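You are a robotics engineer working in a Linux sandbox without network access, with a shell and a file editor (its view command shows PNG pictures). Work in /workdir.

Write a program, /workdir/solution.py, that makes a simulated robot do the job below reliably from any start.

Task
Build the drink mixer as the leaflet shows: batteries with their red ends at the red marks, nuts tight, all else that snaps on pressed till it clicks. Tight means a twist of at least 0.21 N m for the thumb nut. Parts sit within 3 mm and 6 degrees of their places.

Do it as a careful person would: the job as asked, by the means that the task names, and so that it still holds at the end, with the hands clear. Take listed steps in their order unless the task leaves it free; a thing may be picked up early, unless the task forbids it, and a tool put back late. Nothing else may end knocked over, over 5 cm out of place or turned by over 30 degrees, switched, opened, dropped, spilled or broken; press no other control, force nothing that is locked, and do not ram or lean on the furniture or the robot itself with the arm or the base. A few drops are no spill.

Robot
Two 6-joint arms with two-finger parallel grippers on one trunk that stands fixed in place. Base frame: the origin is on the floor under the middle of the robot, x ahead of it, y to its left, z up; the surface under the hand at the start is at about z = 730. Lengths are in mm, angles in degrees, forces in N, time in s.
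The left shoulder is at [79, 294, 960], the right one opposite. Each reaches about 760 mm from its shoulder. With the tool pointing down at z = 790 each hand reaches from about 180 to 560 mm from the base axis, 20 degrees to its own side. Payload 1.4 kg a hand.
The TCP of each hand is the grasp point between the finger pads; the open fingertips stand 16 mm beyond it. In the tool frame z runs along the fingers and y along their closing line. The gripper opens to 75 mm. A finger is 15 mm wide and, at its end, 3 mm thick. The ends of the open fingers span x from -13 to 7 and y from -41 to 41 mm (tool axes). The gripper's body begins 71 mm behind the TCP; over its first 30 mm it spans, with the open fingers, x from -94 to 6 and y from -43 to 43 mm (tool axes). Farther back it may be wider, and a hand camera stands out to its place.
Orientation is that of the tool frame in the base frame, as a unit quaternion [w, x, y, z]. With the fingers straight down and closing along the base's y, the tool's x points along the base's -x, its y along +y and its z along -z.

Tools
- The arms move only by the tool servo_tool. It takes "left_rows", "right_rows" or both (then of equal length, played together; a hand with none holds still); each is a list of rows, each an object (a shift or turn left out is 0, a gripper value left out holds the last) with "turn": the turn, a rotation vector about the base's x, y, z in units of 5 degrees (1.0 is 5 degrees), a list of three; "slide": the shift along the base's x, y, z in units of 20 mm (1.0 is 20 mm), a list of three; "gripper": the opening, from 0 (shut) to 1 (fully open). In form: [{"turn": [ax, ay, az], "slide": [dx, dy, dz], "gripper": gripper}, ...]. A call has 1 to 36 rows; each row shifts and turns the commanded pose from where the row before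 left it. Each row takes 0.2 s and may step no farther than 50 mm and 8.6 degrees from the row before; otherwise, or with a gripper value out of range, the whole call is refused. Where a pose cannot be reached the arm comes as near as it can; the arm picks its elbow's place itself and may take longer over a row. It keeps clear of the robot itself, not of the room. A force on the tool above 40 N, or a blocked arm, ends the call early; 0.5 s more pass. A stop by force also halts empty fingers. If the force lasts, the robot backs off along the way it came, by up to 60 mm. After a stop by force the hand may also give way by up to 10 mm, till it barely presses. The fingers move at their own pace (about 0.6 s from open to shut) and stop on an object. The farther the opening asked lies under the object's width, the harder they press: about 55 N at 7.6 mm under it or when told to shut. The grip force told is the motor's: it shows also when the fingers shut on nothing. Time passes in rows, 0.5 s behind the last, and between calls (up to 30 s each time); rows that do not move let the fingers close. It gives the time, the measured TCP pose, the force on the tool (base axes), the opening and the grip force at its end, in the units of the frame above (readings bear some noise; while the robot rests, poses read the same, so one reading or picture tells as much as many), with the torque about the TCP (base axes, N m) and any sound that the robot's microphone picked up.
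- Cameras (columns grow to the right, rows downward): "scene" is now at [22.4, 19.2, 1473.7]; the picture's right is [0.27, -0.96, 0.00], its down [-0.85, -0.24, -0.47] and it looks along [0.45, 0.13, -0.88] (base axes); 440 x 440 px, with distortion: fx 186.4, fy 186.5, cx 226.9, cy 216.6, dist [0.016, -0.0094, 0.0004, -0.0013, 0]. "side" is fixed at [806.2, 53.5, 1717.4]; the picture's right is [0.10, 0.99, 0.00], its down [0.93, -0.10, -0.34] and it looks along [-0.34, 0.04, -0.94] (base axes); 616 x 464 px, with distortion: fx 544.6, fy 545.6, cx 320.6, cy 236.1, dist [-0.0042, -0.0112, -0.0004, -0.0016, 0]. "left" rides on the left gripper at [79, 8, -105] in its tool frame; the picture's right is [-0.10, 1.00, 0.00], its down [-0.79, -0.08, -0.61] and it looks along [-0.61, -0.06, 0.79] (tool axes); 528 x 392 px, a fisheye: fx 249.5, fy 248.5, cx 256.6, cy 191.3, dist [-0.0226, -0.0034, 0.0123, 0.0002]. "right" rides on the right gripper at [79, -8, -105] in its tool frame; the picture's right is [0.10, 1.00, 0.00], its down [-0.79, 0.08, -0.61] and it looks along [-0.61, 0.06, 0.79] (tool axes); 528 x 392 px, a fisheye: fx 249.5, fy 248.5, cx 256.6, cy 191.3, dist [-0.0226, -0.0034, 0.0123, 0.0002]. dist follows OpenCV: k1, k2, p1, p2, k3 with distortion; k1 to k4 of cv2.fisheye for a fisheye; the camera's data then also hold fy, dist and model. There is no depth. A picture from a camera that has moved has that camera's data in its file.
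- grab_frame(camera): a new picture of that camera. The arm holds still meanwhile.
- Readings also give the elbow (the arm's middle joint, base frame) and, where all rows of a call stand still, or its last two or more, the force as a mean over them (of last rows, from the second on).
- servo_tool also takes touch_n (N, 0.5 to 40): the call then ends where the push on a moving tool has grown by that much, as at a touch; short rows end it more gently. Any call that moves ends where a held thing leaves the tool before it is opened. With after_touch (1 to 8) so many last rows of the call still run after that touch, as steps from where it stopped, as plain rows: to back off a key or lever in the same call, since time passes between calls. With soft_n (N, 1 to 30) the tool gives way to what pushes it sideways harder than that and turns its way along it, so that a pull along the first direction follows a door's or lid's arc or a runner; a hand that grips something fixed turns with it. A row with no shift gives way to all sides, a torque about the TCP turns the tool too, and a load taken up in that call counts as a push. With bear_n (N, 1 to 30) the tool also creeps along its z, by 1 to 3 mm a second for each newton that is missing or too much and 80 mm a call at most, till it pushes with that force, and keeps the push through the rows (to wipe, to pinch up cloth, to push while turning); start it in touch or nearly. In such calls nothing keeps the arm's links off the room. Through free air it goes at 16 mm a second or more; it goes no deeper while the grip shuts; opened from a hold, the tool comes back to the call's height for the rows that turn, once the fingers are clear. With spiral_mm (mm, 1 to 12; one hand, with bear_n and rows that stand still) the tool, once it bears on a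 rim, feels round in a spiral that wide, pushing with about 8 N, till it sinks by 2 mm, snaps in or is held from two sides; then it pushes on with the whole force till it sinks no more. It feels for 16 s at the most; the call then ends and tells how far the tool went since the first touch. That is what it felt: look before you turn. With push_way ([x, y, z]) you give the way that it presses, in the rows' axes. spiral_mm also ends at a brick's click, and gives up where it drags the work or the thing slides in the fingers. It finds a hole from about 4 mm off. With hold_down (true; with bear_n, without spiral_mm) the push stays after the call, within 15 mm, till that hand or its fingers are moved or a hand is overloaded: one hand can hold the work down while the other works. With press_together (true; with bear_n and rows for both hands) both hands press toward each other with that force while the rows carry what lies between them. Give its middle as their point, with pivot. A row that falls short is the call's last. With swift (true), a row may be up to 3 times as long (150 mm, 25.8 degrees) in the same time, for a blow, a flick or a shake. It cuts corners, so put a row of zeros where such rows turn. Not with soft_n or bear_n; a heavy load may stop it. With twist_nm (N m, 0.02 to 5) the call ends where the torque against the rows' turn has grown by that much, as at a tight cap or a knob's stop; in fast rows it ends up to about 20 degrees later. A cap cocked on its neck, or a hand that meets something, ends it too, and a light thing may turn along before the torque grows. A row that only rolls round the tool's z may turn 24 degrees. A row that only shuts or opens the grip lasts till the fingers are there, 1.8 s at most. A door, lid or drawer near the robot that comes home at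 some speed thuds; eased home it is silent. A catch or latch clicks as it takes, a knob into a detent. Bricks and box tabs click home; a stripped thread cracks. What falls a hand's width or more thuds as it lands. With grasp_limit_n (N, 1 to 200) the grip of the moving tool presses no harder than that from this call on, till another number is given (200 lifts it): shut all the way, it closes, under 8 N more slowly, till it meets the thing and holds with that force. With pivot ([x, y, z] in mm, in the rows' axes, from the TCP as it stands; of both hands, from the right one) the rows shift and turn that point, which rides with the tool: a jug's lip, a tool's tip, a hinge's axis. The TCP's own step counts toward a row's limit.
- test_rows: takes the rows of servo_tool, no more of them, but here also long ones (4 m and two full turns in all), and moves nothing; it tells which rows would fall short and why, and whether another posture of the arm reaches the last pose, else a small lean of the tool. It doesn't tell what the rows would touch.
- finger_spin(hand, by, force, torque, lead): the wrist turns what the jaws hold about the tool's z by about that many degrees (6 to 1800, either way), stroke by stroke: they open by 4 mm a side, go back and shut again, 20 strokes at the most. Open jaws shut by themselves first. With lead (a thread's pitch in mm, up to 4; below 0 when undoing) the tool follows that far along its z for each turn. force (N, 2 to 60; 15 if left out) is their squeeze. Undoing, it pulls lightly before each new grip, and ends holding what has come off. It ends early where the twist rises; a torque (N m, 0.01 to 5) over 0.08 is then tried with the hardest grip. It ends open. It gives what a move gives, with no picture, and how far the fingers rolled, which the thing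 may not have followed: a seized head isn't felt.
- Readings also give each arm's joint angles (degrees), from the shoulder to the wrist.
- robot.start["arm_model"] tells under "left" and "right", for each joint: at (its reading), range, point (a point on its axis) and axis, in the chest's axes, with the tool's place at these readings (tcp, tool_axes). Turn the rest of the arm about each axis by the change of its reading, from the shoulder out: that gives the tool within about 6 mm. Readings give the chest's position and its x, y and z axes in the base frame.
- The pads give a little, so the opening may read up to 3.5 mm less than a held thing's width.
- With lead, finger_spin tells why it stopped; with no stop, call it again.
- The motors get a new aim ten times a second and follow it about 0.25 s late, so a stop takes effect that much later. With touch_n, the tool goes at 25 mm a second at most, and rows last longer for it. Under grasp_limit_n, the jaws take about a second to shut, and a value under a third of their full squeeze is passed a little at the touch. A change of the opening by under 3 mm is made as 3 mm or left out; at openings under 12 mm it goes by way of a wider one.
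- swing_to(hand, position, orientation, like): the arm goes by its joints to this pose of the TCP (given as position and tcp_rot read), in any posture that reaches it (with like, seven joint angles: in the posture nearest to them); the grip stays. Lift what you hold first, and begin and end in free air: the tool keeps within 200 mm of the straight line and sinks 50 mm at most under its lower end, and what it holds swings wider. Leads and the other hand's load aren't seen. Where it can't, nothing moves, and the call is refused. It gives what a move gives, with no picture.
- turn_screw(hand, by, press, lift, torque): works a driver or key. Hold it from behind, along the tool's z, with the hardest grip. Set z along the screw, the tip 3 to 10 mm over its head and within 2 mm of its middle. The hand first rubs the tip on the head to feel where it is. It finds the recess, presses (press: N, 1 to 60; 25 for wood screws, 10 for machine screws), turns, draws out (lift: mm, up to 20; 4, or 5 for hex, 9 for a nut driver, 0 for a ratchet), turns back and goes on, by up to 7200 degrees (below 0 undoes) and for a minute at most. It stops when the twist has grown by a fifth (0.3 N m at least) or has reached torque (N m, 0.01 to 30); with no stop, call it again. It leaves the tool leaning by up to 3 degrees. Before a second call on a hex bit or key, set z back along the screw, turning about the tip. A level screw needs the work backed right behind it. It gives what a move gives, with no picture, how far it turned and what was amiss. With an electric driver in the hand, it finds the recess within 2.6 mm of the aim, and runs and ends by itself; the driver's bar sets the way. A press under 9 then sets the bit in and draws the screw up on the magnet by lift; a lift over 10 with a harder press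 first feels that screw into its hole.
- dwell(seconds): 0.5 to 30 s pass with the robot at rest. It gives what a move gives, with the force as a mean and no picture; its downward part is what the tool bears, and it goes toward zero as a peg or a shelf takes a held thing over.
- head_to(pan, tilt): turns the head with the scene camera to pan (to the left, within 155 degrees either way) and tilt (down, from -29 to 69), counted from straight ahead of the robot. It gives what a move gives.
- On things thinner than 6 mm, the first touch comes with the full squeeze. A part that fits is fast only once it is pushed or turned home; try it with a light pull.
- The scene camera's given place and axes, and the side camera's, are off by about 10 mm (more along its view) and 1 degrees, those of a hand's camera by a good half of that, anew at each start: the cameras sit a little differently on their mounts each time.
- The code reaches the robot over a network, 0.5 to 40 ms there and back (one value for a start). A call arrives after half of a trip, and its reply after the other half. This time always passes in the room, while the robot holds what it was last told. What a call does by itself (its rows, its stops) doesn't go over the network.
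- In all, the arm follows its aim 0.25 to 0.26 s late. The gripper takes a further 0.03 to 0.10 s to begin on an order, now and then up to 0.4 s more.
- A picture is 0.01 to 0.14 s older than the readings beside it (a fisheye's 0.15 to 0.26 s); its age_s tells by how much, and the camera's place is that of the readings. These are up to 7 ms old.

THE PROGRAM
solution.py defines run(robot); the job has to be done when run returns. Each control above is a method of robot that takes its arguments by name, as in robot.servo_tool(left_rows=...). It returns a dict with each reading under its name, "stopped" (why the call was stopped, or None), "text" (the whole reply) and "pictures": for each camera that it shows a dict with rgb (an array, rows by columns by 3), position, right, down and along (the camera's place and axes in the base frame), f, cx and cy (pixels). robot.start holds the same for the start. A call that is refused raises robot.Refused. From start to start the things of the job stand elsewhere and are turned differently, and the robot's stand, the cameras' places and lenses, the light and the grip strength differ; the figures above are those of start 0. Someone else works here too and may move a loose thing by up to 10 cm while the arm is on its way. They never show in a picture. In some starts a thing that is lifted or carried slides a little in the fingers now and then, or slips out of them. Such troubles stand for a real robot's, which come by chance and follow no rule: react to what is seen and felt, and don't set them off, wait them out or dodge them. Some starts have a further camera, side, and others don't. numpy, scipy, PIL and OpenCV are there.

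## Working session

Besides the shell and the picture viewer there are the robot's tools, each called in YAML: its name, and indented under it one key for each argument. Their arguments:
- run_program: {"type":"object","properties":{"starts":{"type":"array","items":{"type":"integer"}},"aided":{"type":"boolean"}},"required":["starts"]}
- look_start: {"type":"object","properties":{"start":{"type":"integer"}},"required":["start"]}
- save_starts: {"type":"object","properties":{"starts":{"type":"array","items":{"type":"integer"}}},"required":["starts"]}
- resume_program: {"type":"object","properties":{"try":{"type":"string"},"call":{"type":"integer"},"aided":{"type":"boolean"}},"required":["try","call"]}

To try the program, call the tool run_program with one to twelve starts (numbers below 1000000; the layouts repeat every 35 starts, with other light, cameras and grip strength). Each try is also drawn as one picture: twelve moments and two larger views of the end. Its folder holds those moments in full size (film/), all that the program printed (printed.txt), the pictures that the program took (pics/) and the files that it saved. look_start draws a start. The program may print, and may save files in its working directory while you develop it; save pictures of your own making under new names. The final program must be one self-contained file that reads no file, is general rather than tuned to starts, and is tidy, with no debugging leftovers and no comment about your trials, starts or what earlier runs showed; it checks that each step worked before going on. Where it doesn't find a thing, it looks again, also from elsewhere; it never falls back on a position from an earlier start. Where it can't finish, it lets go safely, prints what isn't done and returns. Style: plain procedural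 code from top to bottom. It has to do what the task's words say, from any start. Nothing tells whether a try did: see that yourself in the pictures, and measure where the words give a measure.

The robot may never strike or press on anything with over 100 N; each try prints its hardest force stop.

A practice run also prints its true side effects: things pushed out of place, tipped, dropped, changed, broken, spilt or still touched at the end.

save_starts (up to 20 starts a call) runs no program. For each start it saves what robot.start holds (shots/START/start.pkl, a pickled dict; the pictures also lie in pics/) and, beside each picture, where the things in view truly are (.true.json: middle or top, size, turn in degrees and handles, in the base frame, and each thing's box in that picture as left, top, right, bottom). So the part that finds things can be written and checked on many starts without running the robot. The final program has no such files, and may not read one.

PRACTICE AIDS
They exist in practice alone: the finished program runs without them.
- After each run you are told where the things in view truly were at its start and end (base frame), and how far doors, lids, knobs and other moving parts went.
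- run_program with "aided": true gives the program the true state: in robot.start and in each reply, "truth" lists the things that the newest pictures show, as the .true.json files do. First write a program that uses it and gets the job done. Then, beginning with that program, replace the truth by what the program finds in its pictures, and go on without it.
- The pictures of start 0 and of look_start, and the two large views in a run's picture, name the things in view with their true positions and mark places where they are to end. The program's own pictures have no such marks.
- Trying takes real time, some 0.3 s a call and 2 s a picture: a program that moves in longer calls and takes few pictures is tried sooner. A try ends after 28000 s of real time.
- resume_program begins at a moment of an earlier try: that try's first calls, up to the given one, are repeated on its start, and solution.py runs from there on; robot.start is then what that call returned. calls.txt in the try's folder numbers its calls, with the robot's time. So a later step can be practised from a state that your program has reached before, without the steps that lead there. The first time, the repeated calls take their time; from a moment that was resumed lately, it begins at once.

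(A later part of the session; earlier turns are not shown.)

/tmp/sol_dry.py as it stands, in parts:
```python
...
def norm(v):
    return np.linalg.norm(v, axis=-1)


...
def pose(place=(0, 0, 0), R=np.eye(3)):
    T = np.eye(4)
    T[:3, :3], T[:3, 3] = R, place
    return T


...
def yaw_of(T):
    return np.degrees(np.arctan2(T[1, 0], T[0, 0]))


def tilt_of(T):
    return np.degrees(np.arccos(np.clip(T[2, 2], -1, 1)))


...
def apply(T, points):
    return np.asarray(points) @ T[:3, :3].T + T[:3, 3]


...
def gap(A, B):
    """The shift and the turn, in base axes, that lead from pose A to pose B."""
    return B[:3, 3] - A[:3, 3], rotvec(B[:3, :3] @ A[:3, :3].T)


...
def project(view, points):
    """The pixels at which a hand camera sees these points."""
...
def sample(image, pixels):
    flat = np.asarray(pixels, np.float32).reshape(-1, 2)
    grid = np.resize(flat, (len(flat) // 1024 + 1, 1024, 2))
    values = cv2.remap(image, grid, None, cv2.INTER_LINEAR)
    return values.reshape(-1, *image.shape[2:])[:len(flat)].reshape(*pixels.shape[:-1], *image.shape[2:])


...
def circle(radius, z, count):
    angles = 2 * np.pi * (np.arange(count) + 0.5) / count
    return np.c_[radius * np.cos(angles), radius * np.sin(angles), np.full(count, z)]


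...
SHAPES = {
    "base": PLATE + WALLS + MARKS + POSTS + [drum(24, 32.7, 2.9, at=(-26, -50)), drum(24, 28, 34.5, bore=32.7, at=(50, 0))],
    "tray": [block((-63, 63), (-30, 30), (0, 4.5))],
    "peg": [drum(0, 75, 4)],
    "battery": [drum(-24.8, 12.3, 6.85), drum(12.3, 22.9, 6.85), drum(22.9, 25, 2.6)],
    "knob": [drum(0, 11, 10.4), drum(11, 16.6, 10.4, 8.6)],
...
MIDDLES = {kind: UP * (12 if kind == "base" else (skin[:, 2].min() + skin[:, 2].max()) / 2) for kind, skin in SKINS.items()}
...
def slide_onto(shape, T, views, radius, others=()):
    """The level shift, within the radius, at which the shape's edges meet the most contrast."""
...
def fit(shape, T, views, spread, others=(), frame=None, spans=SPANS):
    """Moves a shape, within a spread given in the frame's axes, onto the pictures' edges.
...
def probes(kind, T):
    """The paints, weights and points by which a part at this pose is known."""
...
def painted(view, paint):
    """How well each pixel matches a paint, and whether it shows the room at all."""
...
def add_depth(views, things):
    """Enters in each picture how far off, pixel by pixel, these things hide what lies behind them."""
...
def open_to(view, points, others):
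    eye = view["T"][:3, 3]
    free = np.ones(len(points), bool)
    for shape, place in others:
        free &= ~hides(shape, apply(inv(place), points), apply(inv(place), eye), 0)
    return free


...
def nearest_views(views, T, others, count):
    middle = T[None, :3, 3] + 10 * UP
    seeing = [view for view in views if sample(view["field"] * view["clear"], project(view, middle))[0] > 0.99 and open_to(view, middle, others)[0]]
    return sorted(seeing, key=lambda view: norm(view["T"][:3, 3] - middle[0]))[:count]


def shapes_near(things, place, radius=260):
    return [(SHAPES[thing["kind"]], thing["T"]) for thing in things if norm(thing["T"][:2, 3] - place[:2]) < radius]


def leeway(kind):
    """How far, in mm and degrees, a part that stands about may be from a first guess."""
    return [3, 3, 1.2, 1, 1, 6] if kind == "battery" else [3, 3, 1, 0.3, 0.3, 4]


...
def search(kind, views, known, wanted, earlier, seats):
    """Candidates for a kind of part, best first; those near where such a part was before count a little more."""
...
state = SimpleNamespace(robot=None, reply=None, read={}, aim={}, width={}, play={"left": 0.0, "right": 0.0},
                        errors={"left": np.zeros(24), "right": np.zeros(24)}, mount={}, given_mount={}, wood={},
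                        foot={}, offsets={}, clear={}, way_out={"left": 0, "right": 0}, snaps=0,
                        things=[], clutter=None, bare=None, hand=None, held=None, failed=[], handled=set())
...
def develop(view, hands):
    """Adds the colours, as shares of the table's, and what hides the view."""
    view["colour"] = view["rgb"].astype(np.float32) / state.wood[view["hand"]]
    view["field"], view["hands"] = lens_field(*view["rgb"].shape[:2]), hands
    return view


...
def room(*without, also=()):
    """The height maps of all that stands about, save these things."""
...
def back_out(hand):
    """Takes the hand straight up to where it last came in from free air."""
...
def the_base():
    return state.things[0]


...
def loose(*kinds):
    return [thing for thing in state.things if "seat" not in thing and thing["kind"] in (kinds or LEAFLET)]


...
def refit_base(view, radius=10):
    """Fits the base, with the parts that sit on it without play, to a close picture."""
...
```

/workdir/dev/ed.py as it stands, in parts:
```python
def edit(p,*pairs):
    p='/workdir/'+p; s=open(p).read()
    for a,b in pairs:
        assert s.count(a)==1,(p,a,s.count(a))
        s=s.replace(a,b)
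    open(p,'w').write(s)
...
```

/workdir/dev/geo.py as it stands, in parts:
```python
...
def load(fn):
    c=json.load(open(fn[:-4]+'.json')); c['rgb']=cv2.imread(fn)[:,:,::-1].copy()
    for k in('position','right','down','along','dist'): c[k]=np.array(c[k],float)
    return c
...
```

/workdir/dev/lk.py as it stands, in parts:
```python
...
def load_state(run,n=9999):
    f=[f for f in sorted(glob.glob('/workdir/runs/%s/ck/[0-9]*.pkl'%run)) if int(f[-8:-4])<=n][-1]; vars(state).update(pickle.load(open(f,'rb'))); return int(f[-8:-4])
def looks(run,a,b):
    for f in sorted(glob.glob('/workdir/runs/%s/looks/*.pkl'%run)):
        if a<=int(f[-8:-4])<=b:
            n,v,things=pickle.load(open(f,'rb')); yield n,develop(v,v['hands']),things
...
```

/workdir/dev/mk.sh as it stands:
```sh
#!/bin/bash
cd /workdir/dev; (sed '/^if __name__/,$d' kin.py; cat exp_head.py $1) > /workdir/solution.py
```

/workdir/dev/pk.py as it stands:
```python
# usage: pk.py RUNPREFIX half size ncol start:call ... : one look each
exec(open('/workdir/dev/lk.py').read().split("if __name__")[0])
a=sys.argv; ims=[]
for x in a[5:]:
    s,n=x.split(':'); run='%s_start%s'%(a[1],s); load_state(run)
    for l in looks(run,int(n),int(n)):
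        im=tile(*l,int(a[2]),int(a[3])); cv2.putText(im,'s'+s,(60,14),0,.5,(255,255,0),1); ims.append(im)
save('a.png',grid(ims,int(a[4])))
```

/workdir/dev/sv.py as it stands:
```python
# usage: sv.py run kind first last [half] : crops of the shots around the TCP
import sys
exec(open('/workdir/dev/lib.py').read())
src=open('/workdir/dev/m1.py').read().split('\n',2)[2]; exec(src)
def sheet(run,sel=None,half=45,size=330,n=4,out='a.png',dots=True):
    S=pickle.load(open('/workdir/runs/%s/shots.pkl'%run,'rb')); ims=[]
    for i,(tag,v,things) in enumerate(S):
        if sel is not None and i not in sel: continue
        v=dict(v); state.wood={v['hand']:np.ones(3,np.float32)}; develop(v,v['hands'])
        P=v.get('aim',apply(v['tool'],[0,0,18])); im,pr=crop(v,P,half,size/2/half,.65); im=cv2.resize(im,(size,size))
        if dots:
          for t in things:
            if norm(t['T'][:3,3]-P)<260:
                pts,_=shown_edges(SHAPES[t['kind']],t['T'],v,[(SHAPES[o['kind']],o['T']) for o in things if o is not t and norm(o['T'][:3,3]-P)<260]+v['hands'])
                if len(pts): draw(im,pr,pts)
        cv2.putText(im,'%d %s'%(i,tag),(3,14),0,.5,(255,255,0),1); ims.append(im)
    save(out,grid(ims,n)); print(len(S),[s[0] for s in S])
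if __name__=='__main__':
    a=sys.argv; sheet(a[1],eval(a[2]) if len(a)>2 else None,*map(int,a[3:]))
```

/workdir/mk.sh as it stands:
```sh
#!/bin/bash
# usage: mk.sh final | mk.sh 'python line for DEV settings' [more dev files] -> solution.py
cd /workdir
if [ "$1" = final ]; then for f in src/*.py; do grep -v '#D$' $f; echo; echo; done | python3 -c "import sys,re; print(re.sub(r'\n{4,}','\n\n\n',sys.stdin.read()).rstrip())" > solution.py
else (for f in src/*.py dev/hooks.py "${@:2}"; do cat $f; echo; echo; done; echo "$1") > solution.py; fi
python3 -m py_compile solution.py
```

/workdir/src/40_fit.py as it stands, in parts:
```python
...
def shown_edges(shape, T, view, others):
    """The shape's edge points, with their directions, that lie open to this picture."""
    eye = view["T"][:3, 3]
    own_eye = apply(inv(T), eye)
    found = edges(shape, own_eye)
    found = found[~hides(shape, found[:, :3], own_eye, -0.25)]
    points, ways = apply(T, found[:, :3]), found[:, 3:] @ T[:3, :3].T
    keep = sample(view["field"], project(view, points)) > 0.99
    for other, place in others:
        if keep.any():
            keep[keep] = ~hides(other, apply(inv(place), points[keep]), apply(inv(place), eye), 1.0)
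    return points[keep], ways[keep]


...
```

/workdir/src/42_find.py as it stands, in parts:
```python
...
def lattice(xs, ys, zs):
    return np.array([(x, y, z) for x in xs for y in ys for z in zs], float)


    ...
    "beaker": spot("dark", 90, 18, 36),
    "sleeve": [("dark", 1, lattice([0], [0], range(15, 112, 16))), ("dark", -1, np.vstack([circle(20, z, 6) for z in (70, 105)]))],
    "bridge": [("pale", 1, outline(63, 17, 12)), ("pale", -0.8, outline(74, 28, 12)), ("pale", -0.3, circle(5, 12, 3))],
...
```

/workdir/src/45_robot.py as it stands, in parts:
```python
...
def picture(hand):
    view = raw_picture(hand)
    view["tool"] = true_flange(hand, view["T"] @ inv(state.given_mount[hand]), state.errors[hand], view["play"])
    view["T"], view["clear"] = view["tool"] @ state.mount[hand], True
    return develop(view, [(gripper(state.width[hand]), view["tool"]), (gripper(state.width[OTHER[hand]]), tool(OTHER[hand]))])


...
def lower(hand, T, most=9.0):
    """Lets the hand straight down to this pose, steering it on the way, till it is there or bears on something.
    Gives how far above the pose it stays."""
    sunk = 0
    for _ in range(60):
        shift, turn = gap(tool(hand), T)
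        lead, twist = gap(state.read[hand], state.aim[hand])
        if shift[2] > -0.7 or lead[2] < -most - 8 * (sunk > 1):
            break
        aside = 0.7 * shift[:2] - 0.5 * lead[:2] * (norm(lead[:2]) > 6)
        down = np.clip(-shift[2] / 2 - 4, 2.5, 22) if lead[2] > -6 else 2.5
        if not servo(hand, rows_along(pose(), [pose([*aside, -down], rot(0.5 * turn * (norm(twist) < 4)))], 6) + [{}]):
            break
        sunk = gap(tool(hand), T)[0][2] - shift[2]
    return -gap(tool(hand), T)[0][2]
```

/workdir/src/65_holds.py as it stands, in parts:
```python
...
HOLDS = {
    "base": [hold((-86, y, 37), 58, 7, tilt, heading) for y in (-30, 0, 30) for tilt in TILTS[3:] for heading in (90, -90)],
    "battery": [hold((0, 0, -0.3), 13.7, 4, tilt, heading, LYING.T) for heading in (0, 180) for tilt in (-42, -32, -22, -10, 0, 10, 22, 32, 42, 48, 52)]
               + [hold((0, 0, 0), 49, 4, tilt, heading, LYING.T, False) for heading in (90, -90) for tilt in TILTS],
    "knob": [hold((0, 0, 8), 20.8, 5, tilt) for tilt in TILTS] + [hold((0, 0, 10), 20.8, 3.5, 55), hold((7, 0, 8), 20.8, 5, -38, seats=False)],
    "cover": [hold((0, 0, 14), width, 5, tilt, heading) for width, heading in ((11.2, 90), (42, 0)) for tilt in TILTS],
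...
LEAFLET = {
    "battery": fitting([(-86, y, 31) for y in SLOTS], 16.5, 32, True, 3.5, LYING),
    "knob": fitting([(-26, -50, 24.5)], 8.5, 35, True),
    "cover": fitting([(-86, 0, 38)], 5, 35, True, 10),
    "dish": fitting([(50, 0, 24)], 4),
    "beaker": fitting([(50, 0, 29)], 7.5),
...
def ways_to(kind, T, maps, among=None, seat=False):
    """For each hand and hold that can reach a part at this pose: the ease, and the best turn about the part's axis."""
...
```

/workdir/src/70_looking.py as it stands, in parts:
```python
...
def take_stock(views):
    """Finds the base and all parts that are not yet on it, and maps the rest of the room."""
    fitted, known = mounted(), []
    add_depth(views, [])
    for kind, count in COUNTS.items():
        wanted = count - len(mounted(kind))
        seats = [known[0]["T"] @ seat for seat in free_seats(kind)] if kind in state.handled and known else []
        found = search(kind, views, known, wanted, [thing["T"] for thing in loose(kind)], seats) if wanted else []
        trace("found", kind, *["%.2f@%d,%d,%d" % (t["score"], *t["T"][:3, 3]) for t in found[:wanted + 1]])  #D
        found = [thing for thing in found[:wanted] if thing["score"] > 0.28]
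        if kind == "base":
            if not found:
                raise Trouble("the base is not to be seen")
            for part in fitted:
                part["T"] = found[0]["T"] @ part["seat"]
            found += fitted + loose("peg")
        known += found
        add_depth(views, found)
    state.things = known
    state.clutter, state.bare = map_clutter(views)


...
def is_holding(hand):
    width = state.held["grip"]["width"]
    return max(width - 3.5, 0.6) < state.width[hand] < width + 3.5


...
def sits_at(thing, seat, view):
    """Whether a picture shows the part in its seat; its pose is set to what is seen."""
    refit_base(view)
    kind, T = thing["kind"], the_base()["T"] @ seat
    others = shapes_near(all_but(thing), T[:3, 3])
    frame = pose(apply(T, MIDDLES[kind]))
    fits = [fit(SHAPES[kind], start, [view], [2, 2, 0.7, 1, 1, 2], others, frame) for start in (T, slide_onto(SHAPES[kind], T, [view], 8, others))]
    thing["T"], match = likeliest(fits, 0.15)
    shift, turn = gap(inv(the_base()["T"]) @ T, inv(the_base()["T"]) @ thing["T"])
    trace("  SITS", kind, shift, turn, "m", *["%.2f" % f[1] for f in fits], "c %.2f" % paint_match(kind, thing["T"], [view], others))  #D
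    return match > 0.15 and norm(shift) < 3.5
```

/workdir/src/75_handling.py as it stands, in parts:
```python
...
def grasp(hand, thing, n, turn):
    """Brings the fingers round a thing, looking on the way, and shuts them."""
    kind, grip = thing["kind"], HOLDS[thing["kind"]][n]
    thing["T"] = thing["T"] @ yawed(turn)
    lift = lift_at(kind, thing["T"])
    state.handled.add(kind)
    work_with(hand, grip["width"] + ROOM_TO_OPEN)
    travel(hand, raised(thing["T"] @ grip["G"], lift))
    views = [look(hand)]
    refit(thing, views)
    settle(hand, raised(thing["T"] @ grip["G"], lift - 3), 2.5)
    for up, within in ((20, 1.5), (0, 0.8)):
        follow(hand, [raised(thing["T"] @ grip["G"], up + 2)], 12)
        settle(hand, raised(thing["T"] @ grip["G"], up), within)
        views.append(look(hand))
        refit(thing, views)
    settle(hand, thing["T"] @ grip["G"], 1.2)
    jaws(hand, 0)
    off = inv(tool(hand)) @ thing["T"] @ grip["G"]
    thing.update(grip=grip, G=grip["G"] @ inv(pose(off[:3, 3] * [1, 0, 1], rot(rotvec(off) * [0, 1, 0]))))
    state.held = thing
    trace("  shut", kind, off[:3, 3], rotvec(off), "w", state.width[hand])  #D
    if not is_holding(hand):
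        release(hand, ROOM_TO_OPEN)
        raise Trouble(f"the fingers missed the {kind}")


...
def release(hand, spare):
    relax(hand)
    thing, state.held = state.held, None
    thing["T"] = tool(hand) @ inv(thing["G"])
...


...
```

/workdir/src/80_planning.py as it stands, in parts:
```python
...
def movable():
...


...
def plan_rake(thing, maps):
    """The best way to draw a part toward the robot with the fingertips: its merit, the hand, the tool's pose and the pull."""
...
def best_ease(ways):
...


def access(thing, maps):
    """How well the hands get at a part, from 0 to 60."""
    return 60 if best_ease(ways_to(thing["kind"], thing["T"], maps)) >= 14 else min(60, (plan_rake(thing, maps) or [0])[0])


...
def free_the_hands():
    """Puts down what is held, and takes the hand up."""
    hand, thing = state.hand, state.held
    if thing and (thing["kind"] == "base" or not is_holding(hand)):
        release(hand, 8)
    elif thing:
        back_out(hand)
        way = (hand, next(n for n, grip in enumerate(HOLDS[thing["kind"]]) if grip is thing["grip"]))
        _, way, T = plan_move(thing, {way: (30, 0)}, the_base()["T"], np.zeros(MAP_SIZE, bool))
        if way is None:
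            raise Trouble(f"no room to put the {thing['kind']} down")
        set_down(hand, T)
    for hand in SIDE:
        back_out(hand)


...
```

```bash
cd /workdir && cat > /tmp/q3.py <<'E'
exec(open('/workdir/dev/lib.py').read())
def trace(*a): print(*a)
for n in (690,1574):
    vars(state).update(pickle.load(open('/workdir/runs/040_start273/ck/%04d.pkl'%n,'rb')))
    w=loose('whisk')[0]; base=the_base()['T']
    grown = [{"kind": kind, "T": base @ seat} for kind in ("beaker", "sleeve", "bridge", "motor") for seat in LEAFLET[kind].seats]
    print(n,w['T'][:3,3],apply(w['T'],[0,0,105]),tilt_of(w['T']),base[:3,3],yaw_of(base))
    for name,m in (('now',room(*movable())),('later',room(*movable(),also=grown)),('nobase',room(*state.things))):
        ws=ways_to('whisk',w['T'],m); print(name,{(k[0],k[1],HOLDS['whisk'][k[1]]['tilt']):(int(v[0]),v[1]) for k,v in ws.items()})
E
python3 /tmp/q3.py
```

```text
690 [ 655.4  -124.07  739.76] [631.63 -21.87 743.7 ] 87.84854129523232 [436.29  14.27 729.95] -90.49411696563891
now {('right', 17, 0): (12, 315)}
later {}
nobase {('right', 17, 0): (35, 315)}
1574 [ 655.4  -124.07  739.76] [631.63 -21.87 743.7 ] 87.84854129523232 [435.19  15.29 730.63] -89.9436108771251
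now {}
later {}
nobase {('right', 17, 0): (35, 315)}
```

```bash
cd /workdir && python3 dev/pk.py 040 45 260 4 259:1683 259:1693 259:1697 259:1758 259:1765 259:1768 259:1772 252:874
```

```text
(no output)
```

View /workdir/v/a.png

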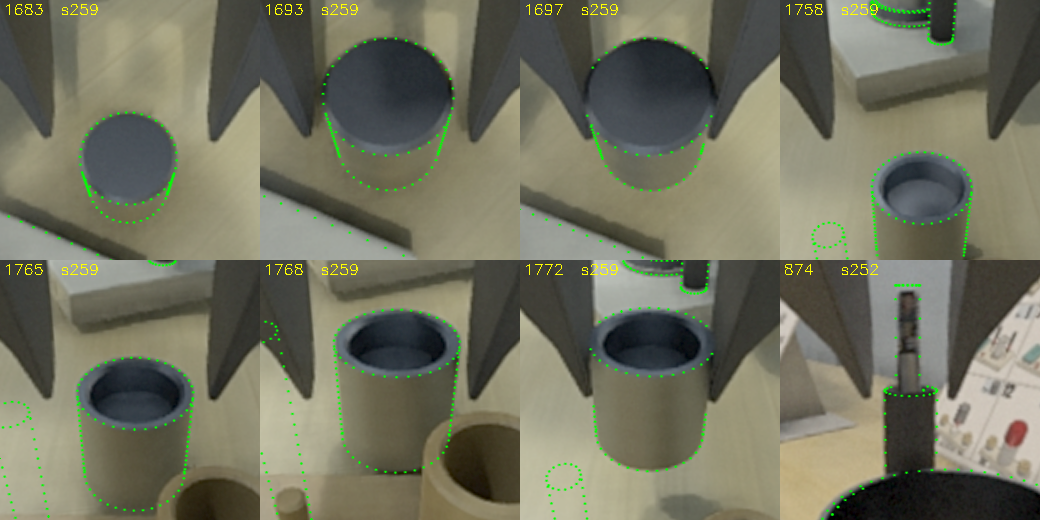

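```bash
cd /workdir && python3 - <<'E'
import glob,re
n=0
for f in sorted(glob.glob('runs/0[34]*/trace.txt')):
    L=open(f).read().split('\n')
    if not any('JOB' in l for l in L): continue
    n+=1
    for i,l in enumerate(L):
        m=re.search(r'TROUBLE the (\w+) (slipped|is not in the fingers|was knocked)',l)
        if m:
            k=m[1]; job=[x for x in L[:i] if re.search('(JOB|MOVE) '+k,x)][-1:]
            fo=[x for x in L[i:] if 'found '+k in x][:1]
            thud='thud' in L[i-1]
            print(f.split('/')[1],l.split()[0],k,'THUD' if thud else '',l.split('@')[1].split()[-3:],re.sub(r'.*?(\[.*?\]).*',r'\1',job[0]) if job else '',' '.join(fo[0].split()[3:6]) if fo else '')
print(n)
E
```

```text
035_start85 564 beaker  ['fit_next', 'pick', 'check_hold'] [453.4  17.7] 0.17@597,552,730 0.06@472,-252,729
038_start196 667 bridge  ['follow', 'steer', 'servo'] [ 556.8 -204. ] 0.71@546,-206,728 0.16@486,-229,729
039_start212 805 beaker  ['set_down', 'travel', 'servo'] [ 234.8 -236.6] 0.26@583,463,731 0.14@254,337,755
039_start237 574 dish  ['follow', 'steer', 'servo'] [300.1  68.6] 0.52@284,48,729 0.21@335,290,731
039_start238 733 sleeve THUD ['insert', 'travel', 'servo'] [ 468.4 -310.3] 0.60@518,-311,738 0.51@355,-244,741 0.11@366,-244,738
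040_start259 1699 motor THUD ['insert', 'travel', 'servo'] [ 511.8 -258.3] 0.56@508,-344,730 0.16@274,613,730
38
```

```bash
cd /workdir && cat > /tmp/q4.py <<'E'
exec(open('/workdir/dev/lib.py').read())
def trace(*a): print(*a)
R='/workdir/runs/040_start252/ck/'
vars(state).update(pickle.load(open(R+'0931.pkl','rb')))
views=[develop(v,v['hands']) for v in pickle.load(open(R+'views0931.pkl','rb'))]
add_depth(views,state.things)
print(the_base()['T'][:3,3],yaw_of(the_base()['T']))
for kind in ('sleeve','bridge','ring','nut','whisk','motor','cap'):
  for seat in LEAFLET[kind].seats:
    known=[t for t in state.things if t['kind']!='sleeve']
    T=the_base()['T']@seat; middle=apply(T,MIDDLES[kind]); others=shapes_near(known,middle)
    seeing=nearest_views(views,pose(middle),others,8) or nearest_views(views, pose(middle), [], 8)
    T2,m=fit(SHAPES[kind],slide_onto(SHAPES[kind],T,seeing[:4],4,others),seeing,leeway(kind),others,pose(middle))
    parts=[]
    for paint, weight, points in probes(kind, T2):
        total = sum(open_to(view, points, [*others, *view["hands"]]) @ sample(painted(view, paint), project(view, points)).astype(float) for view in seeing)
        parts.append('%.2f'%(weight*total[0]/(total[1]+100)))
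    print(kind,seat[:3,3],len(seeing),'%.2f'%m,parts,gap(T,T2)[0])
E
python3 /tmp/q4.py; grep -h "found base" runs/040_start252/trace.txt | head -3;  grep -h " base \[" runs/040_start252/trace.txt | tail -3
```

```text
[432.89  18.29 728.59] 62.59713701044006
sleeve [-4.  0. 24.] 8 0.54 ['0.00', '-0.19'] [ 0.15 -0.48  2.05]
sleeve [104.   0.  24.] 8 0.55 ['0.00', '-0.09'] [0.47 0.07 2.37]
bridge [ 50.   0. 138.] 8 0.13 ['0.26', '-0.18', '-0.03'] [ 4.08  5.59 -0.36]
ring [ -4.   0. 150.] 8 0.22 ['0.00', '-0.00'] [-4.9   3.23  0.14]
ring [104.   0. 150.] 8 0.19 ['0.00', '-0.00'] [-7.23 -5.91  1.69]
nut [ -4.   0. 166.] 8 0.13 ['0.00', '-0.00'] [-3.83 -1.67 -0.68]
nut [104.   0. 166.] 8 0.14 ['0.00', '-0.00'] [-1.44  5.37 -0.57]
whisk [50.  0. 50.] 8 0.13 ['0.15', '-0.28', '0.00', '-0.00'] [-3.01  3.62  0.91]
motor [ 50.   0. 150.] 8 0.13 ['0.34', '-0.37'] [-5.02  4.3   0.36]
cap [ 50.   0. 162.] 8 0.16 ['0.00', '-0.01'] [ 0.38  5.92 -0.59]
54 found base 0.42@487,45,729 0.11@768,111,729
186 found base 0.48@432,18,730
931 found base 0.30@432,18,728 0.05@778,104,729
815   base [-0.6 -0.7 -0.3] [-0.  -0.   0.2] m 0.69
818   base [ 0.2 -0.1  0. ] [-0.   0.  -0.2] m 0.83
874   base [ 0.  -2.8  0.2] [-1.1  0.  -0.2] m 0.24
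```

```bash
cd /workdir && grep -h "found base" runs/03[5-9]*/trace.txt runs/04*/trace.txt | awk '{split($4,a,"@"); split($5,b,"@"); print a[1], b[1]+0, ($1>54?"later":"first")}' | sort -n | awk '{printf "%s/%s/%s ", $1,$2,substr($3,1,1)}' | fold -w 200 | head -4; echo; grep -h " base \[" runs/03[5-9]*/trace.txt runs/04*/trace.txt | awk '{print $NF}' | sort -n | head -40 | tr '\n' ' '
```

```text
0.25/0.06/l 0.26/0.05/l 0.26/0.06/l 0.27/0.06/l 0.27/0.06/l 0.30/0.05/l 0.31/0.05/l 0.31/0.12/l 0.32/0.05/l 0.32/0.05/l 0.32/0.05/l 0.32/0.05/l 0.32/0.07/l 0.32/0.12/l 0.32/0.13/l 0.32/0.19/l 0.32/0.2
1/l 0.33/0.17/l 0.33/0.24/l 0.34/0.05/l 0.34/0.19/l 0.34/0.2/l 0.34/0.23/l 0.35/0.07/l 0.36/0.1/l 0.37/0.12/l 0.37/0.16/l 0.38/0.08/l 0.38/0.12/l 0.38/0.15/l 0.38/0.19/l 0.38/0.22/l 0.39/0.12/l 0.39/0
.12/l 0.39/0.13/l 0.39/0.16/l 0.39/0.18/l 0.39/0.18/l 0.39/0.2/l 0.39/0.2/l 0.39/0.2/l 0.40/0.11/l 0.40/0.13/l 0.40/0.13/l 0.40/0.15/l 0.40/0.15/l 0.40/0.17/l 0.40/0.18/l 0.41/0.1/l 0.41/0.1/l 0.41/0.
12/l 0.41/0.12/l 0.41/0.14/l 0.41/0.16/l 0.42/0.06/l 0.42/0.06/l 0.42/0.09/l 0.42/0.1/l 0.42/0.11/f 0.42/0.11/l 0.42/0.14/l 0.42/0.15/l 0.42/0.19/l 0.43/0.07/l 0.43/0.09/f 0.43/0.09/l 0.43/0.11/f 0.43

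0.18 0.19 0.21 0.22 0.22 0.24 0.24 0.25 0.27 0.28 0.28 0.29 0.31 0.33 0.33 0.34 0.34 0.35 0.35 0.35 0.35 0.36 0.36 0.36 0.36 0.36 0.36 0.37 0.37 0.37 0.37 0.37 0.37 0.37 0.37 0.38 0.38 0.38 0.38 0.38 
```

```bash
cd /workdir && grep " base \[" runs/03[5-9]*/trace.txt runs/04*/trace.txt | awk '$NF<0.335' | sed 's/runs.//; s/.trace.txt//'; python3 dev/pk.py 040 170 390 3 252:874 252:818 253:1744
```

```text
035_start74:236   base [-2.3  1.7 -1.5] [-2.2  9.1  1.5] m 0.24
035_start78:1565   base [-3.9  1.3  1.9] [0.8 0.2 1.9] m 0.29
035_start80:1699   base [-1.9  3.7  1.9] [ 0.2  0.1 -0.5] m 0.33
036_start105:218   base [-10.6  -0.5   0.3] [0.9 1.7 1.2] m 0.22
036_start121:198   base [ 1.6  0.8 -1.2] [-1.8  6.6  1.7] m 0.27
038_start175:271   base [ 3.7 -0.7 -0.7] [-0.1  0.   0. ] m 0.33
038_start175:910   base [11.   0.6 -0.4] [0.6 0.2 1.1] m 0.28
038_start175:1238   base [-1.8  0.3  0.6] [-0.1 -0.2  0. ] m 0.21
038_start175:1485   base [ 5.5 -5.8  1.6] [-0.1 -0.2  1.1] m 0.28
038_start179:232   base [9.1 4.1 0.2] [-0.1 -0.2  1.5] m 0.25
038_start181:287   base [ 0.5  1.1 -0. ] [ 0.  -0.3 -0.4] m 0.22
039_start229:1640   base [ 9.8  0.2 -1.3] [-0.4 -1.   2.1] m 0.19
039_start237:823   base [-4.7 -5.   0.6] [ 0.3 -0.   0. ] m 0.31
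040_start252:874   base [ 0.  -2.8  0.2] [-1.1  0.  -0.2] m 0.24
040_start253:1744   base [-4.6  3.7  1.4] [ 0.2 -0.5 -2.3] m 0.18
```

View /workdir/v/a.png

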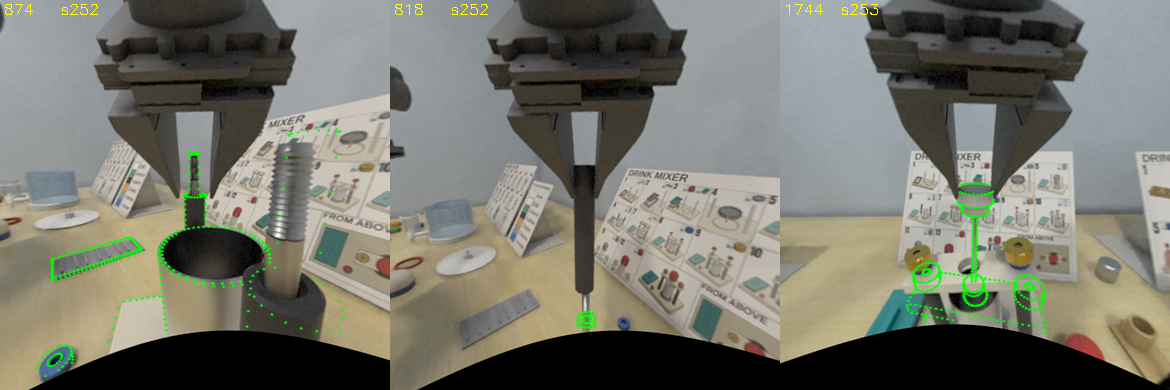

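```bash
cd /workdir && awk '$1>=800 && $1<=813 || $1>=850 && $1<=872' runs/040_start252/servo.txt | cut -c1-175; grep -h "pushed" runs/03[7-9]*/trace.txt runs/04*/trace.txt | cut -c1-80
```

```text
800 r 2 [-0.2  0.3 -2.5] [-0.   0.1  0.1] -> [ 475.5  101.9 1000.1] [43.2 37.7  0.  60.  35.3 86.1 -4.1] [2.4 2.  0.4] 16.7 1082.8
801 r 2 [-0.3  0.2 -2.5] [-0.   0.1  0.1] -> [475.9 102.1 999.4] [43.2 37.5  0.  60.4 34.8 85.9 -4.1] [1.8 1.8 0.6] 16.7 1083.8
802 r 2 [-0.4 -0.1 -2.5] [-0.1  0.1  0.1] -> [476.5 102.7 997.4] [43.2 37.4  0.  61.3 33.7 85.9 -4.2] [-4.3 -2.9 -2.5] 16.7 1084.7
803 r 2 [-0.8 -0.5 -2.5] [-0.2  0.2  0.1] -> [476.4 102.9 994.4] [43.2 37.3  0.  62.2 32.8 85.9 -4.1] [2.1 1.9 0.6] 16.7 1085.6
804 r 5 [  0.   0. -22.] [-0.2  0.3  0.1] -> [476.8 103.1 978.5] [43.2 37.2  0.  65.9 29.2 85.8 -4.4] [0.  0.5 0. ] 16.7 1087.2
805 r 2 [-0.1 -0.3 -2.5] [-0.2  0.3 -0.2] -> [476.9 103.1 978.1] [43.2 37.3  0.  66.  29.1 85.8 -4.4] [-2.3  0.3 -0.6] 16.7 1088.1
806 r 9 [-25.6 -26.6 -57.5] [-8.8  8.4 -0.3] -> [475.8 102.2 953.6] [43.2 38.6  0.  68.3 27.2 86.  -4.5] [2.8 2.6 1.9] 16.7 1090.4
807 r 5 [27.7 27.4 44. ] [ 8.5 -9.2  0.3] -> [476.  103.5 955. ] [43.4 38.   0.  69.6 25.5 86.2 -4.4] [-1.2 -1.4 -0.5] 16.7 1092.1
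808 r 2 [0.2 1.3 1.4] [ 0.6 -0.8 -0. ] -> [475.7 103.6 956.1] [43.4 37.7  0.  70.1 25.1 86.2 -4.5] [2.1 1.6 0.3] 16.7 1093.0
809 r 5 [  0.   0. -22.] [ 0.1  0.2 -0. ] -> [475.7 103.5 941.7] [43.4 37.7  0.  73.5 21.1 86.3 -4.4] [1.  0.7 0.9] 16.7 1094.5
810 r 2 [-0.2  0.3 -2.5] [-0.   0.4  0.1] -> [476.  103.7 940.8] [43.4 37.8  0.  73.7 21.  86.2 -4.4] [0.  0.8 0.4] 16.7 1095.5
811 r 2 [ 0.5 -0.2  9.2] [ 0.3 -0.8 -0.2] -> [475.2 104.4 942.3] [43.5 37.7  0.  73.3 21.3 86.4 -4.2] [-1.9 -2.1 -2.4] 16.7 1096.4
812 r 2 [-0.8  0.7  1.5] [ 0.   0.  -0.1] -> [476.1 103.5 942.5] [43.4 37.8  0.  73.1 21.6 86.4 -4.2] [-5.6 -3.6 -2.5] 16.7 1097.3
813 r 9 [ 0.7 -1.2 77.2] [-0.  0.  0.] -> [ 475.8  101.9 1026.3] [43.3 37.7  0.  54.6 39.5 86.4 -4.3] [-2.3 -2.  -1.1] 16.7 1099.6
850 r 2 [ 0.3  0.1 -2.5] [ 0.1 -0.1 -0.1] -> [ 475.4  103.7 1000.1] [43.3 39.7  0.  55.9 38.8 85.8 -4.4] [ 0.9 -0.2  1.2] 16.4 1134.0
851 r 2 [ 0.1 -0.2 -2.5] [ 0.  -0.1 -0.1] -> [475.9 105.3 996.4] [43.4 39.5  0.  57.1 37.3 85.9 -4.4] [-1.7 -2.5 -1.4] 16.4 1135.0
852 r 2 [-0.5 -0.9 -2.5] [-0.1  0.1 -0.1] -> [477.6 103.3 994.4] [43.1 39.4  0.  57.8 36.7 85.8 -4.4] [2.  2.9 0.5] 16.4 1135.9
853 r 5 [  0.   0. -22.] [-0.1  0.  -0.1] -> [476.8 104.3 972.8] [43.3 38.6  0.  64.2 30.8 85.8 -4.3] [1.8 1.3 0. ] 16.4 1137.4
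854 r 5 [ -0.2   0.2 -22. ] [-0.2  0.2  0. ] -> [476.3 105.  955.7] [43.4 38.7  0.  68.  26.8 85.9 -4.3] [-2.1 -2.8 -1.5] 16.4 1139.0
855 r 5 [ -0.2   0.1 -22. ] [-0.2  0.2 -0.1] -> [476.  104.4 937.5] [43.3 38.7  0.  72.3 22.1 85.9 -4.3] [-0.6  1.6  1. ] 16.4 1140.5
856 r 2 [-0.1  0.8 -2.5] [-0.3  0.3  0. ] -> [475.8 106.6 933.7] [43.5 39.5  0.  71.5 22.7 86.  -4.1] [ 4.1  3.4 -0.1] 16.4 1141.5
857 r 5 [ -0.2  -0.6 -22. ] [-0.2  0.1  0. ] -> [476.8 105.2 917.8] [43.4 40.   0.  74.6 18.9 86.  -4. ] [-0.7  0.1  1.2] 16.4 1143.0
858 r 2 [-0.3 -0.1 -2.5] [-0.3  0.2  0.1] -> [476.1 105.8 917.3] [43.5 40.   0.  74.6 18.9 86.1 -4. ] [-1.6 -1.2  1.6] 16.4 1144.0
859 r 9 [-31.  -29.5 -53. ] [-8.2  8.6 -0.2] -> [473.4 102.9 889.5] [43.5 42.2  0.  76.  17.6 86.2 -4.1] [4.4 4.2 1.5] 16.6 1146.3
860 r 5 [30.  29.3 39. ] [ 8.  -8.5  0.2] -> [475.  104.2 890. ] [43.4 42.2  0.  76.3 16.8 86.1 -4.2] [-0.6 -0.2 -1.1] 16.6 1147.8
861 r 2 [1.6 1.3 0.5] [ 0.5 -0.3  0.1] -> [475.5 104.5 889.9] [43.4 42.2  0.  76.5 16.4 86.  -4.1] [ 1.4  0.1 -0.3] 16.6 1148.8
862 r 4 [  0.    0.  -16.1] [ 0.3 -0.3  0. ] -> [475.  104.5 877.4] [43.4 42.7  0.  78.7 13.2 86.  -4.1] [1.  0.1 1.4] 16.6 1150.1
863 r 3 [ 0.3  0.2 -9.8] [ 0.1 -0.2  0. ] -> [475.3 104.8 869.1] [43.5 43.1  0.  80.3 10.8 86.1 -4.2] [0.6 0.5 2.1] 16.6 1151.2
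864 r 2 [-0.2  0.2 -5.7] [0.  0.  0.1] -> [475.1 104.9 866.6] [43.5 43.2  0.  81.   9.7 86.1 -4.1] [-0.1  0.5  2.5] 16.6 1152.2
865 r 2 [ 0.   0.1 -2.5] [-0.1  0.2 -0. ] -> [475.5 104.9 858.5] [43.5 44.1  0.  81.   9.1 86.1 -4.2] [0.  0.8 0.8] 16.6 1153.1
866 r 2 [-0.4  0.2 -2.5] [0. 0. 0.] -> [475.3 105.6 856.6] [43.5 44.3  0.  81.2  8.7 86.1 -4.1] [0.4 0.8 0.7] 16.6 1154.0
867 r 2 [-0.4 -0.1 -2.5] [-0.  0. -0.] -> [475.  105.3 854.2] [43.5 44.4  0.  81.7  8.  86.1 -4.1] [0.1 1.  0.4] 16.6 1155.0
868 r 2 [-0.2  0.1 -2.5] [-0.  0. -0.] -> [475.2 105.5 853.5] [43.5 44.5  0.  81.8  7.7 86.1 -4.1] [-1.5  0.5  2.2] 16.6 1155.9
869 r 2 [-0.4  0.  -2.5] [-0.   0.1  0. ] -> [474.8 105.9 853.4] [43.6 44.5  0.  81.8  7.7 86.1 -4.1] [ 0.4 -1.2  1.8] 16.6 1156.8
870 r 2 [-0.2 -0.1 -2.5] [-0.   0.1  0. ] -> [474.8 106.  853.2] [43.6 44.5  0.  81.8  7.7 86.1 -4.1] [-0.8 -3.   2.8] 16.6 1157.8
871 r 2 [0.8 0.8 9.9] [ 0.4 -0.6 -0.1] -> [475.  106.  853.8] [43.6 44.4  0.  82.   7.5 86.1 -4.1] [2.3 1.3 2.1] 16.6 1158.7
872 r 2 [0 0 0] [0 0 0] -> [474.9 105.9 853.8] [43.6 44.4  0.  81.7  7.8 86.1 -4.1] [-1.9 -0.9 -0.2] 25.6 1159.6
1223   pushed [ -3.2   9.5 117.5] [ 3.3 -0.  -0.6] F[ 4.  -2.   2.2]
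1347   pushed [ 2.6  4.7 37.2] [ 0.6 -0.6 -0.5] F[ 1.3 -1.5  0.2]
556   pushed [ 1.  -0.   9.6] [ 0.1 -0.1  0.2] F[4.8 2.8 1.5]
634   pushed [ 4.  -2.  14.3] [-0.6 -0.7 -0.3] F[1.3 2.6 2. ]
1004   pushed [ 4.  -2.1  2.6] [ 0.2 -0.2 -0.2] F[0.3 0.1 9.5]
756   pushed [-1.9  1.9  4.3] [ 0.4  0.1 -0.3] F[-1.4 -0.5 10. ]
790   pushed [-2.3  2.2  4.6] [-0.1  0.3 -0.3] F[ 1.9 -1.5  9.7]
915   pushed [-0.3  2.1 24.7] [1.1 0.2 0. ] F[ 4.6 -2.1  0.8]
723   pushed [-0.1  7.7 19.3] [ 1.6 -0.3 -0.4] F[0.3 0.9 0.5]
814   pushed [  0.4   1.2 113.8] [-1.3 -0.2 -0.2] F[2.4 1.2 3.8]
851   pushed [ 0.8 -5.6 55.4] [-1.3 -0.2  0. ] F[5.1 4.4 2.9]
806   pushed [-2.  -1.5 98.5] [0.  1.1 0.1] F[2.8 2.6 1.9]
859   pushed [-3.  -0.3 34.6] [ 0.4  1.6 -0.2] F[4.4 4.2 1.5]
692   pushed [ 5.8 -3.2  2.3] [-0.4 -0.5 -0. ] F[4.4 3.2 1.5]
771   pushed [-0.9 -2.  47. ] [-0.5  0.5 -0. ] F[ 2.6 -1.2  2.7]
784   pushed [ 7.8 -1.7  2.3] [-0.1 -0.6 -0.1] F[3.9 1.7 3.8]
849   pushed [ 4.6 -2.   8. ] [-0.4 -0.7  0. ] F[1.8 1.6 1.9]
785   pushed [ 2.1 -1.6 25.7] [-0.6 -0.6 -0. ] F[5.8 2.4 0.1]
822   pushed [ 0.9 -0.6  0.4] [-0.4 -0.1  0.2] F[2.1 0.1 2.3]
1146   pushed [-1.5  1.7  1.1] [-0.1  0.5  0.3] F[0.3 0.1 6.7]
728   pushed [ 4.  -3.1  2.3] [ 0.  -0.2  0.1] F[ 1.4 -0.1  9.5]
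```

```bash
cd /workdir && cat dev/bf.py | head -40; cat dev/lk.py | head -30
```

```text
exec(open('/workdir/dev/lk.py').read().split("if __name__")[0])
import time
for x in sys.argv[1:]:
    r,s,n=x.split(':'); run='%s_start%s'%(r,s); load_state(run,int(n))
    for n,view,things in looks(run,int(n),int(n)):
        state.things=things; T=the_base()['T']; firm=mounted(*FIRM)
        shape = SHAPES["base"] + [moved(piece, part["seat"][:3, 3]) for part in firm for piece in SHAPES[part["kind"]]]
        held=[t for t in things if 'G' in t and 'seat' not in t and norm((t['T']@t['G'])[:3,3]-view['tool'][:3,3])<12]
        others = shapes_near(all_but(the_base(), *held, *firm), T[:3, 3])
        print(x,'edges',len(shown_edges(shape,T,view,[*others,*view['hands']])[0]),'z',(T[2,3]-TABLE).round(1),'tilt',tilt_of(T).round(1))
        for dz in (0,-8,8):
          for rad in (10,20):
            t0=time.time(); S=slide_onto(shape, yawed(yaw_of(T), [*T[:2, 3], TABLE+dz]), [view], rad, others)
            for spans in ((4,3,2,1.5,1.5),(8,6,4,3,2,1.5,1.5)):
                F,m=fit(shape,S,[view],[3,3,1.5,.6,.6,2],others,spans=spans); print('   ',dz,rad,spans[0],*gap(T,F),'%.2f'%m,'%.1fs'%(time.time()-t0),end='')
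            print()
# usage: lk.py RUN first last [half size ncol] : crops of the looks between these call numbers
exec(open('/workdir/dev/sv.py').read().split("def sheet")[0])
def load_state(run,n=9999):
    f=[f for f in sorted(glob.glob('/workdir/runs/%s/ck/[0-9]*.pkl'%run)) if int(f[-8:-4])<=n][-1]; vars(state).update(pickle.load(open(f,'rb'))); return int(f[-8:-4])
def looks(run,a,b):
    for f in sorted(glob.glob('/workdir/runs/%s/looks/*.pkl'%run)):
        if a<=int(f[-8:-4])<=b:
            n,v,things=pickle.load(open(f,'rb')); yield n,develop(v,v['hands']),things
def tile(n,v,things,half=45,size=330,dots=True):
    P=apply(v['tool'],[0,0,18]); im,pr=crop(v,P,half,size/2/half,.65); im=cv2.resize(im,(size,size))
    for t in things:
        if dots and norm(t['T'][:3,3]-P)<260:
            pts,_=shown_edges(SHAPES[t['kind']],t['T'],v,[(SHAPES[o['kind']],o['T']) for o in things if o is not t and norm(o['T'][:3,3]-P)<260]+v['hands'][:2])
            if len(pts): draw(im,pr,pts)
    cv2.putText(im,str(n),(3,14),0,.5,(255,255,0),1); return im
trace=print
if __name__=='__main__':
    a=sys.argv; run=a[1]; load_state(run); x=list(map(int,a[4:]))+[45,330,4][len(a)-4:]
    save('a.png',grid([tile(*l,x[0],x[1]) for l in looks(run,int(a[2]),int(a[3]))][:16],x[2]))
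```

```bash
cd /workdir && cat > /tmp/q5.py <<'E'
exec(open('/workdir/dev/lk.py').read().split("if __name__")[0])
_se=shown_edges; NEAR=0
def shown_edges(shape,T,view,others):
    p,w=_se(shape,T,view,others); k=norm(p-view['T'][:3,3])>NEAR; return p[k],w[k]
for x in sys.argv[1:]:
    r,s,n=x.split(':'); run='%s_start%s'%(r,s); load_state(run,int(n))
    for NEAR in (0,80,110):
      for n,view,things in looks(run,int(n),int(n)):
        state.things=things; state.held=None
        held=[t for t in things if 'G' in t and 'seat' not in t and len(view['hands'])>2 and norm((t['T']@t['G'])[:3,3]-view['tool'][:3,3])<12]
        state.held=held[0] if held else None
        print(x,NEAR,end='')
        try: refit_base(view)
        except Trouble: pass
E
python3 /tmp/q5.py 040:252:874 038:175:1238 038:181:287 039:237:823 038:175:271 2>&1 | cut -c1-120
```

```text
040:252:874 0  base [ 0.01 -2.83  0.16] [-1.06  0.02 -0.2 ] m 0.24
040:252:874 80  base [ 1.69  2.07 -0.95] [-0.46 -0.1  -0.69] m 0.62
040:252:874 110  base [ 1.69  2.07 -0.95] [-0.46 -0.1  -0.69] m 0.62
038:175:1238 0  base [ 7.79 -0.61 -0.91] [ 0.23 -0.05  0.39] m 0.39
038:175:1238 80  base [ 7.79 -0.61 -0.91] [ 0.23 -0.05  0.39] m 0.39
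038:175:1238 110  base [ 7.79 -0.61 -0.91] [ 0.23 -0.05  0.39] m 0.39
038:181:287 0  base [5.15 2.8  1.52] [-0.13  0.09 -0.03] m 0.62
038:181:287 80  base [5.14 2.83 1.49] [-0.08 -0.07 -0.09] m 0.63
038:181:287 110  base [5.12 2.83 1.5 ] [-0.08 -0.13 -0.12] m 0.63
039:237:823 0  base [-7.38 -5.7  -0.81] [0.19 0.07 0.06] m 0.66
039:237:823 80  base [-7.38 -5.7  -0.81] [0.19 0.07 0.06] m 0.66
039:237:823 110  base [-7.38 -5.7  -0.81] [0.19 0.07 0.06] m 0.66
038:175:271 0  base [-0.06 -0.43 -0.74] [-0.2   0.11 -0.07] m 0.35
038:175:271 80  base [-0.07 -0.47 -0.77] [-0.2   0.15 -0.08] m 0.36
038:175:271 110  base [-0.04 -0.51 -0.79] [-0.17  0.16 -0.12] m 0.36
```

```bash
cd /workdir && cat > /tmp/e.py <<'E'
exec(open('dev/ed.py').read())
edit('src/40_fit.py',
('''    """The shape's edge points, with their directions, that lie open to this picture."""''','''    """The shape's edge points, with their directions, that lie open to this picture and not right before the lens."""'''),
('''    keep = sample(view["field"], project(view, points)) > 0.99
''','''    keep = (sample(view["field"], project(view, points)) > 0.99) & (norm(points - eye) > 85)
'''))
edit('src/42_find.py',
('''[("dark", 1, lattice([0], [0], range(15, 112, 16))), ("dark", -1, np.vstack([circle(20''','''[("dark", 1, np.vstack([circle(5, z, 3) for z in range(15, 112, 24)])), ("dark", -1, np.vstack([circle(20'''))
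edit('src/45_robot.py',
('''    """Lets the hand straight down to this pose, steering it on the way, till it is there or bears on something.
    Gives how far above the pose it stays."""''','''    """Lets the hand straight down to this pose, steering it on the way, till it is there or bears on something;
    far above the pose it pushes harder. Gives how far above the pose it stays."""'''),
('''lead[2] < -most - 8 * (sunk > 1):''','''lead[2] < -most - max(8 * (sunk > 1), 12 * (shift[2] < -19)):'''))
edit('src/70_looking.py',
('''if thing["score"] > 0.28]''','''if thing["score"] > (0.15 if kind == "base" else 0.28)]'''),
('''    """Whether a picture shows the part in its seat; its pose is set to what is seen."""''','''    """Whether a picture shows the part in its seat, or beside a shallow one; its pose is set to what is seen."""'''),
('''    fits = [fit(SHAPES[kind], start, [view], [2, 2, 0.7, 1, 1, 2], others, frame) for start in (T, slide_onto(SHAPES[kind], T, [view], 8, others))]
''','''    starts = [T] + [slide_onto(SHAPES[kind], T, [view], 8, others)] * (LEAFLET[kind].entry < 19)
    fits = [fit(SHAPES[kind], start, [view], [2, 2, 0.7, 1, 1, 2], others, frame) for start in starts]
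'''))
edit('src/80_planning.py',
('''    return 60 if best_ease(ways_to(thing["kind"], thing["T"], maps)) >= 14 else min(60, (plan_rake(thing, maps) or [0])[0])
''','''    picking = 4.3 * best_ease(ways_to(thing["kind"], thing["T"], maps))
    return 60 if picking >= 60 else min(60, max(picking, (plan_rake(thing, maps) or [0])[0]))
'''),
('''    """Puts down what is held, and takes the hand up."""
    hand, thing = state.hand, state.held
    if thing and (thing["kind"] == "base" or not is_holding(hand)):
        release(hand, 8)
    elif thing:
        back_out(hand)
''','''    """Puts down what is held, or lets go of it where it is if it does not come away, and takes the hands up."""
    hand, thing = state.hand, state.held
    if thing and (thing["kind"] == "base" or thing["snags"] > 1 or not is_holding(hand)):
        release(hand, 8)
    elif thing:
        thing["snags"] += 1
        back_out(hand)
'''))
edit('src/75_handling.py',
('''thing.update(grip=grip, G=''','''thing.update(grip=grip, snags=0, G='''))
E
python3 /tmp/e.py && sed -i 's/t.update(G=g\[.G.\],grip=g)/t.update(G=g["G"],grip=g,snags=0)/' dev/dry4.py && grep -h "SITS" runs/03[7-9]*/trace.txt runs/04*/trace.txt | awk '{k=$3; for(i=1;i<=NF;i++) if($i=="m") m=$(i+1); if(!(k in lo)||m<lo[k]) lo[k]=m; n[k]++} END{for(k in lo) print k,n[k],lo[k]}'; python3 /tmp/q4.py | head -3; dev/t.sh 040_start273 121 178
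```

```text
battery 107 0.33
cap 18 0.40
dish 26 0.30
nut 44 0.33
motor 18 0.46
ring 44 0.40
beaker 57 0.45
bridge 22 0.55
knob 27 0.24
whisk 21 0.26
cover 26 0.45
sleeve 46 0.37
[432.89  18.29 728.59] 62.59713701044006
sleeve [-4.  0. 24.] 8 0.54 ['0.90', '-0.19'] [ 0.15 -0.48  2.05]
sleeve [104.   0.  24.] 8 0.55 ['0.95', '-0.09'] [0.47 0.07 2.37]
121   fit cap [-1.2 -0.1  1.7] [0.  0.1 0. ] m 0.48 c 0.89 v 1
121 CK 392s cpu 85s
121 MOVE battery [403.4 -95.9] to [ 265. -140.] ('left', 14) tilt 10 ease 38
125   fit battery [-6.2 -0.8  0. ] [ 0.  -0.   2.5] m 0.09 c 0.00 v 1
125 TROUBLE the battery is not where it was @ place_base move_away relocate pick grasp refit
178 CK 451s cpu 100s
178 BASE [540.6  14.5] -92 strain 119 cost 76 (array([420.6,  14.5]), -91)
178 MOVE battery [308.1 -72.3] to [ 265. -140.] ('right', 15) tilt 0 ease 39
```

```bash
cd /workdir && cat > /tmp/q6.py <<'E'
exec(open('/workdir/dev/lib.py').read())
def trace(*a): pass
for run in sys.argv[1:]:
    R='/workdir/runs/%s/ck/'%run
    vars(state).update(pickle.load(open(R+'0054.pkl','rb')))
    views=[develop(v,v['hands']) for v in pickle.load(open(R+'views0054.pkl','rb'))]
    old=loose('sleeve'); known=[t for t in state.things if t['kind'] in('base','tray','cover','bridge','beaker')]
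    add_depth(views,known)
    print(run,['%.2f@%d,%d'%(t['score'],*t['T'][:2,3]) for t in old],['%.2f@%d,%d'%(t['score'],*t['T'][:2,3]) for t in search('sleeve',views,known,2,[],[])[:3]])
E
(python3 /tmp/q6.py 040_start250 040_start252 040_start253 040_start255 040_start256 & python3 /tmp/q6.py 040_start259 040_start260 040_start266 040_start273; wait); ./mk.sh "DEV.most=7"
```

```text
040_start259 ['0.61@481,-394', '0.58@432,-395'] ['0.60@481,-394', '0.57@432,-395', '0.05@499,-571']
040_start260 ['0.56@475,-245', '0.53@425,-245'] ['0.56@475,-245', '0.50@425,-245', '0.06@414,142']
040_start266 ['0.56@476,-300', '0.46@427,-300'] ['0.57@477,-300', '0.43@427,-300', '0.06@438,106']
040_start273 ['0.47@467,-309', '0.44@518,-310'] ['0.44@518,-310', '0.41@467,-309', '0.06@249,601']
040_start250 ['0.52@523,-292', '0.51@572,-291'] ['0.53@523,-292', '0.51@572,-291', '0.09@259,499']
040_start252 ['0.60@429,-196', '0.44@480,-196'] ['0.60@429,-196', '0.41@480,-196', '0.03@198,688']
040_start253 ['0.64@418,-202', '0.55@468,-203'] ['0.64@418,-202', '0.55@468,-203', '0.05@532,149']
040_start255 ['0.57@521,-243', '0.52@471,-243'] ['0.56@521,-243', '0.52@471,-243', '0.06@224,546']
040_start256 ['0.55@412,-307', '0.53@462,-308'] ['0.53@462,-308', '0.52@412,-307', '0.04@541,113']
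```

```bash
cd /workdir && ./mk.sh "DEV.most=4"
```

```text
(no output)
```

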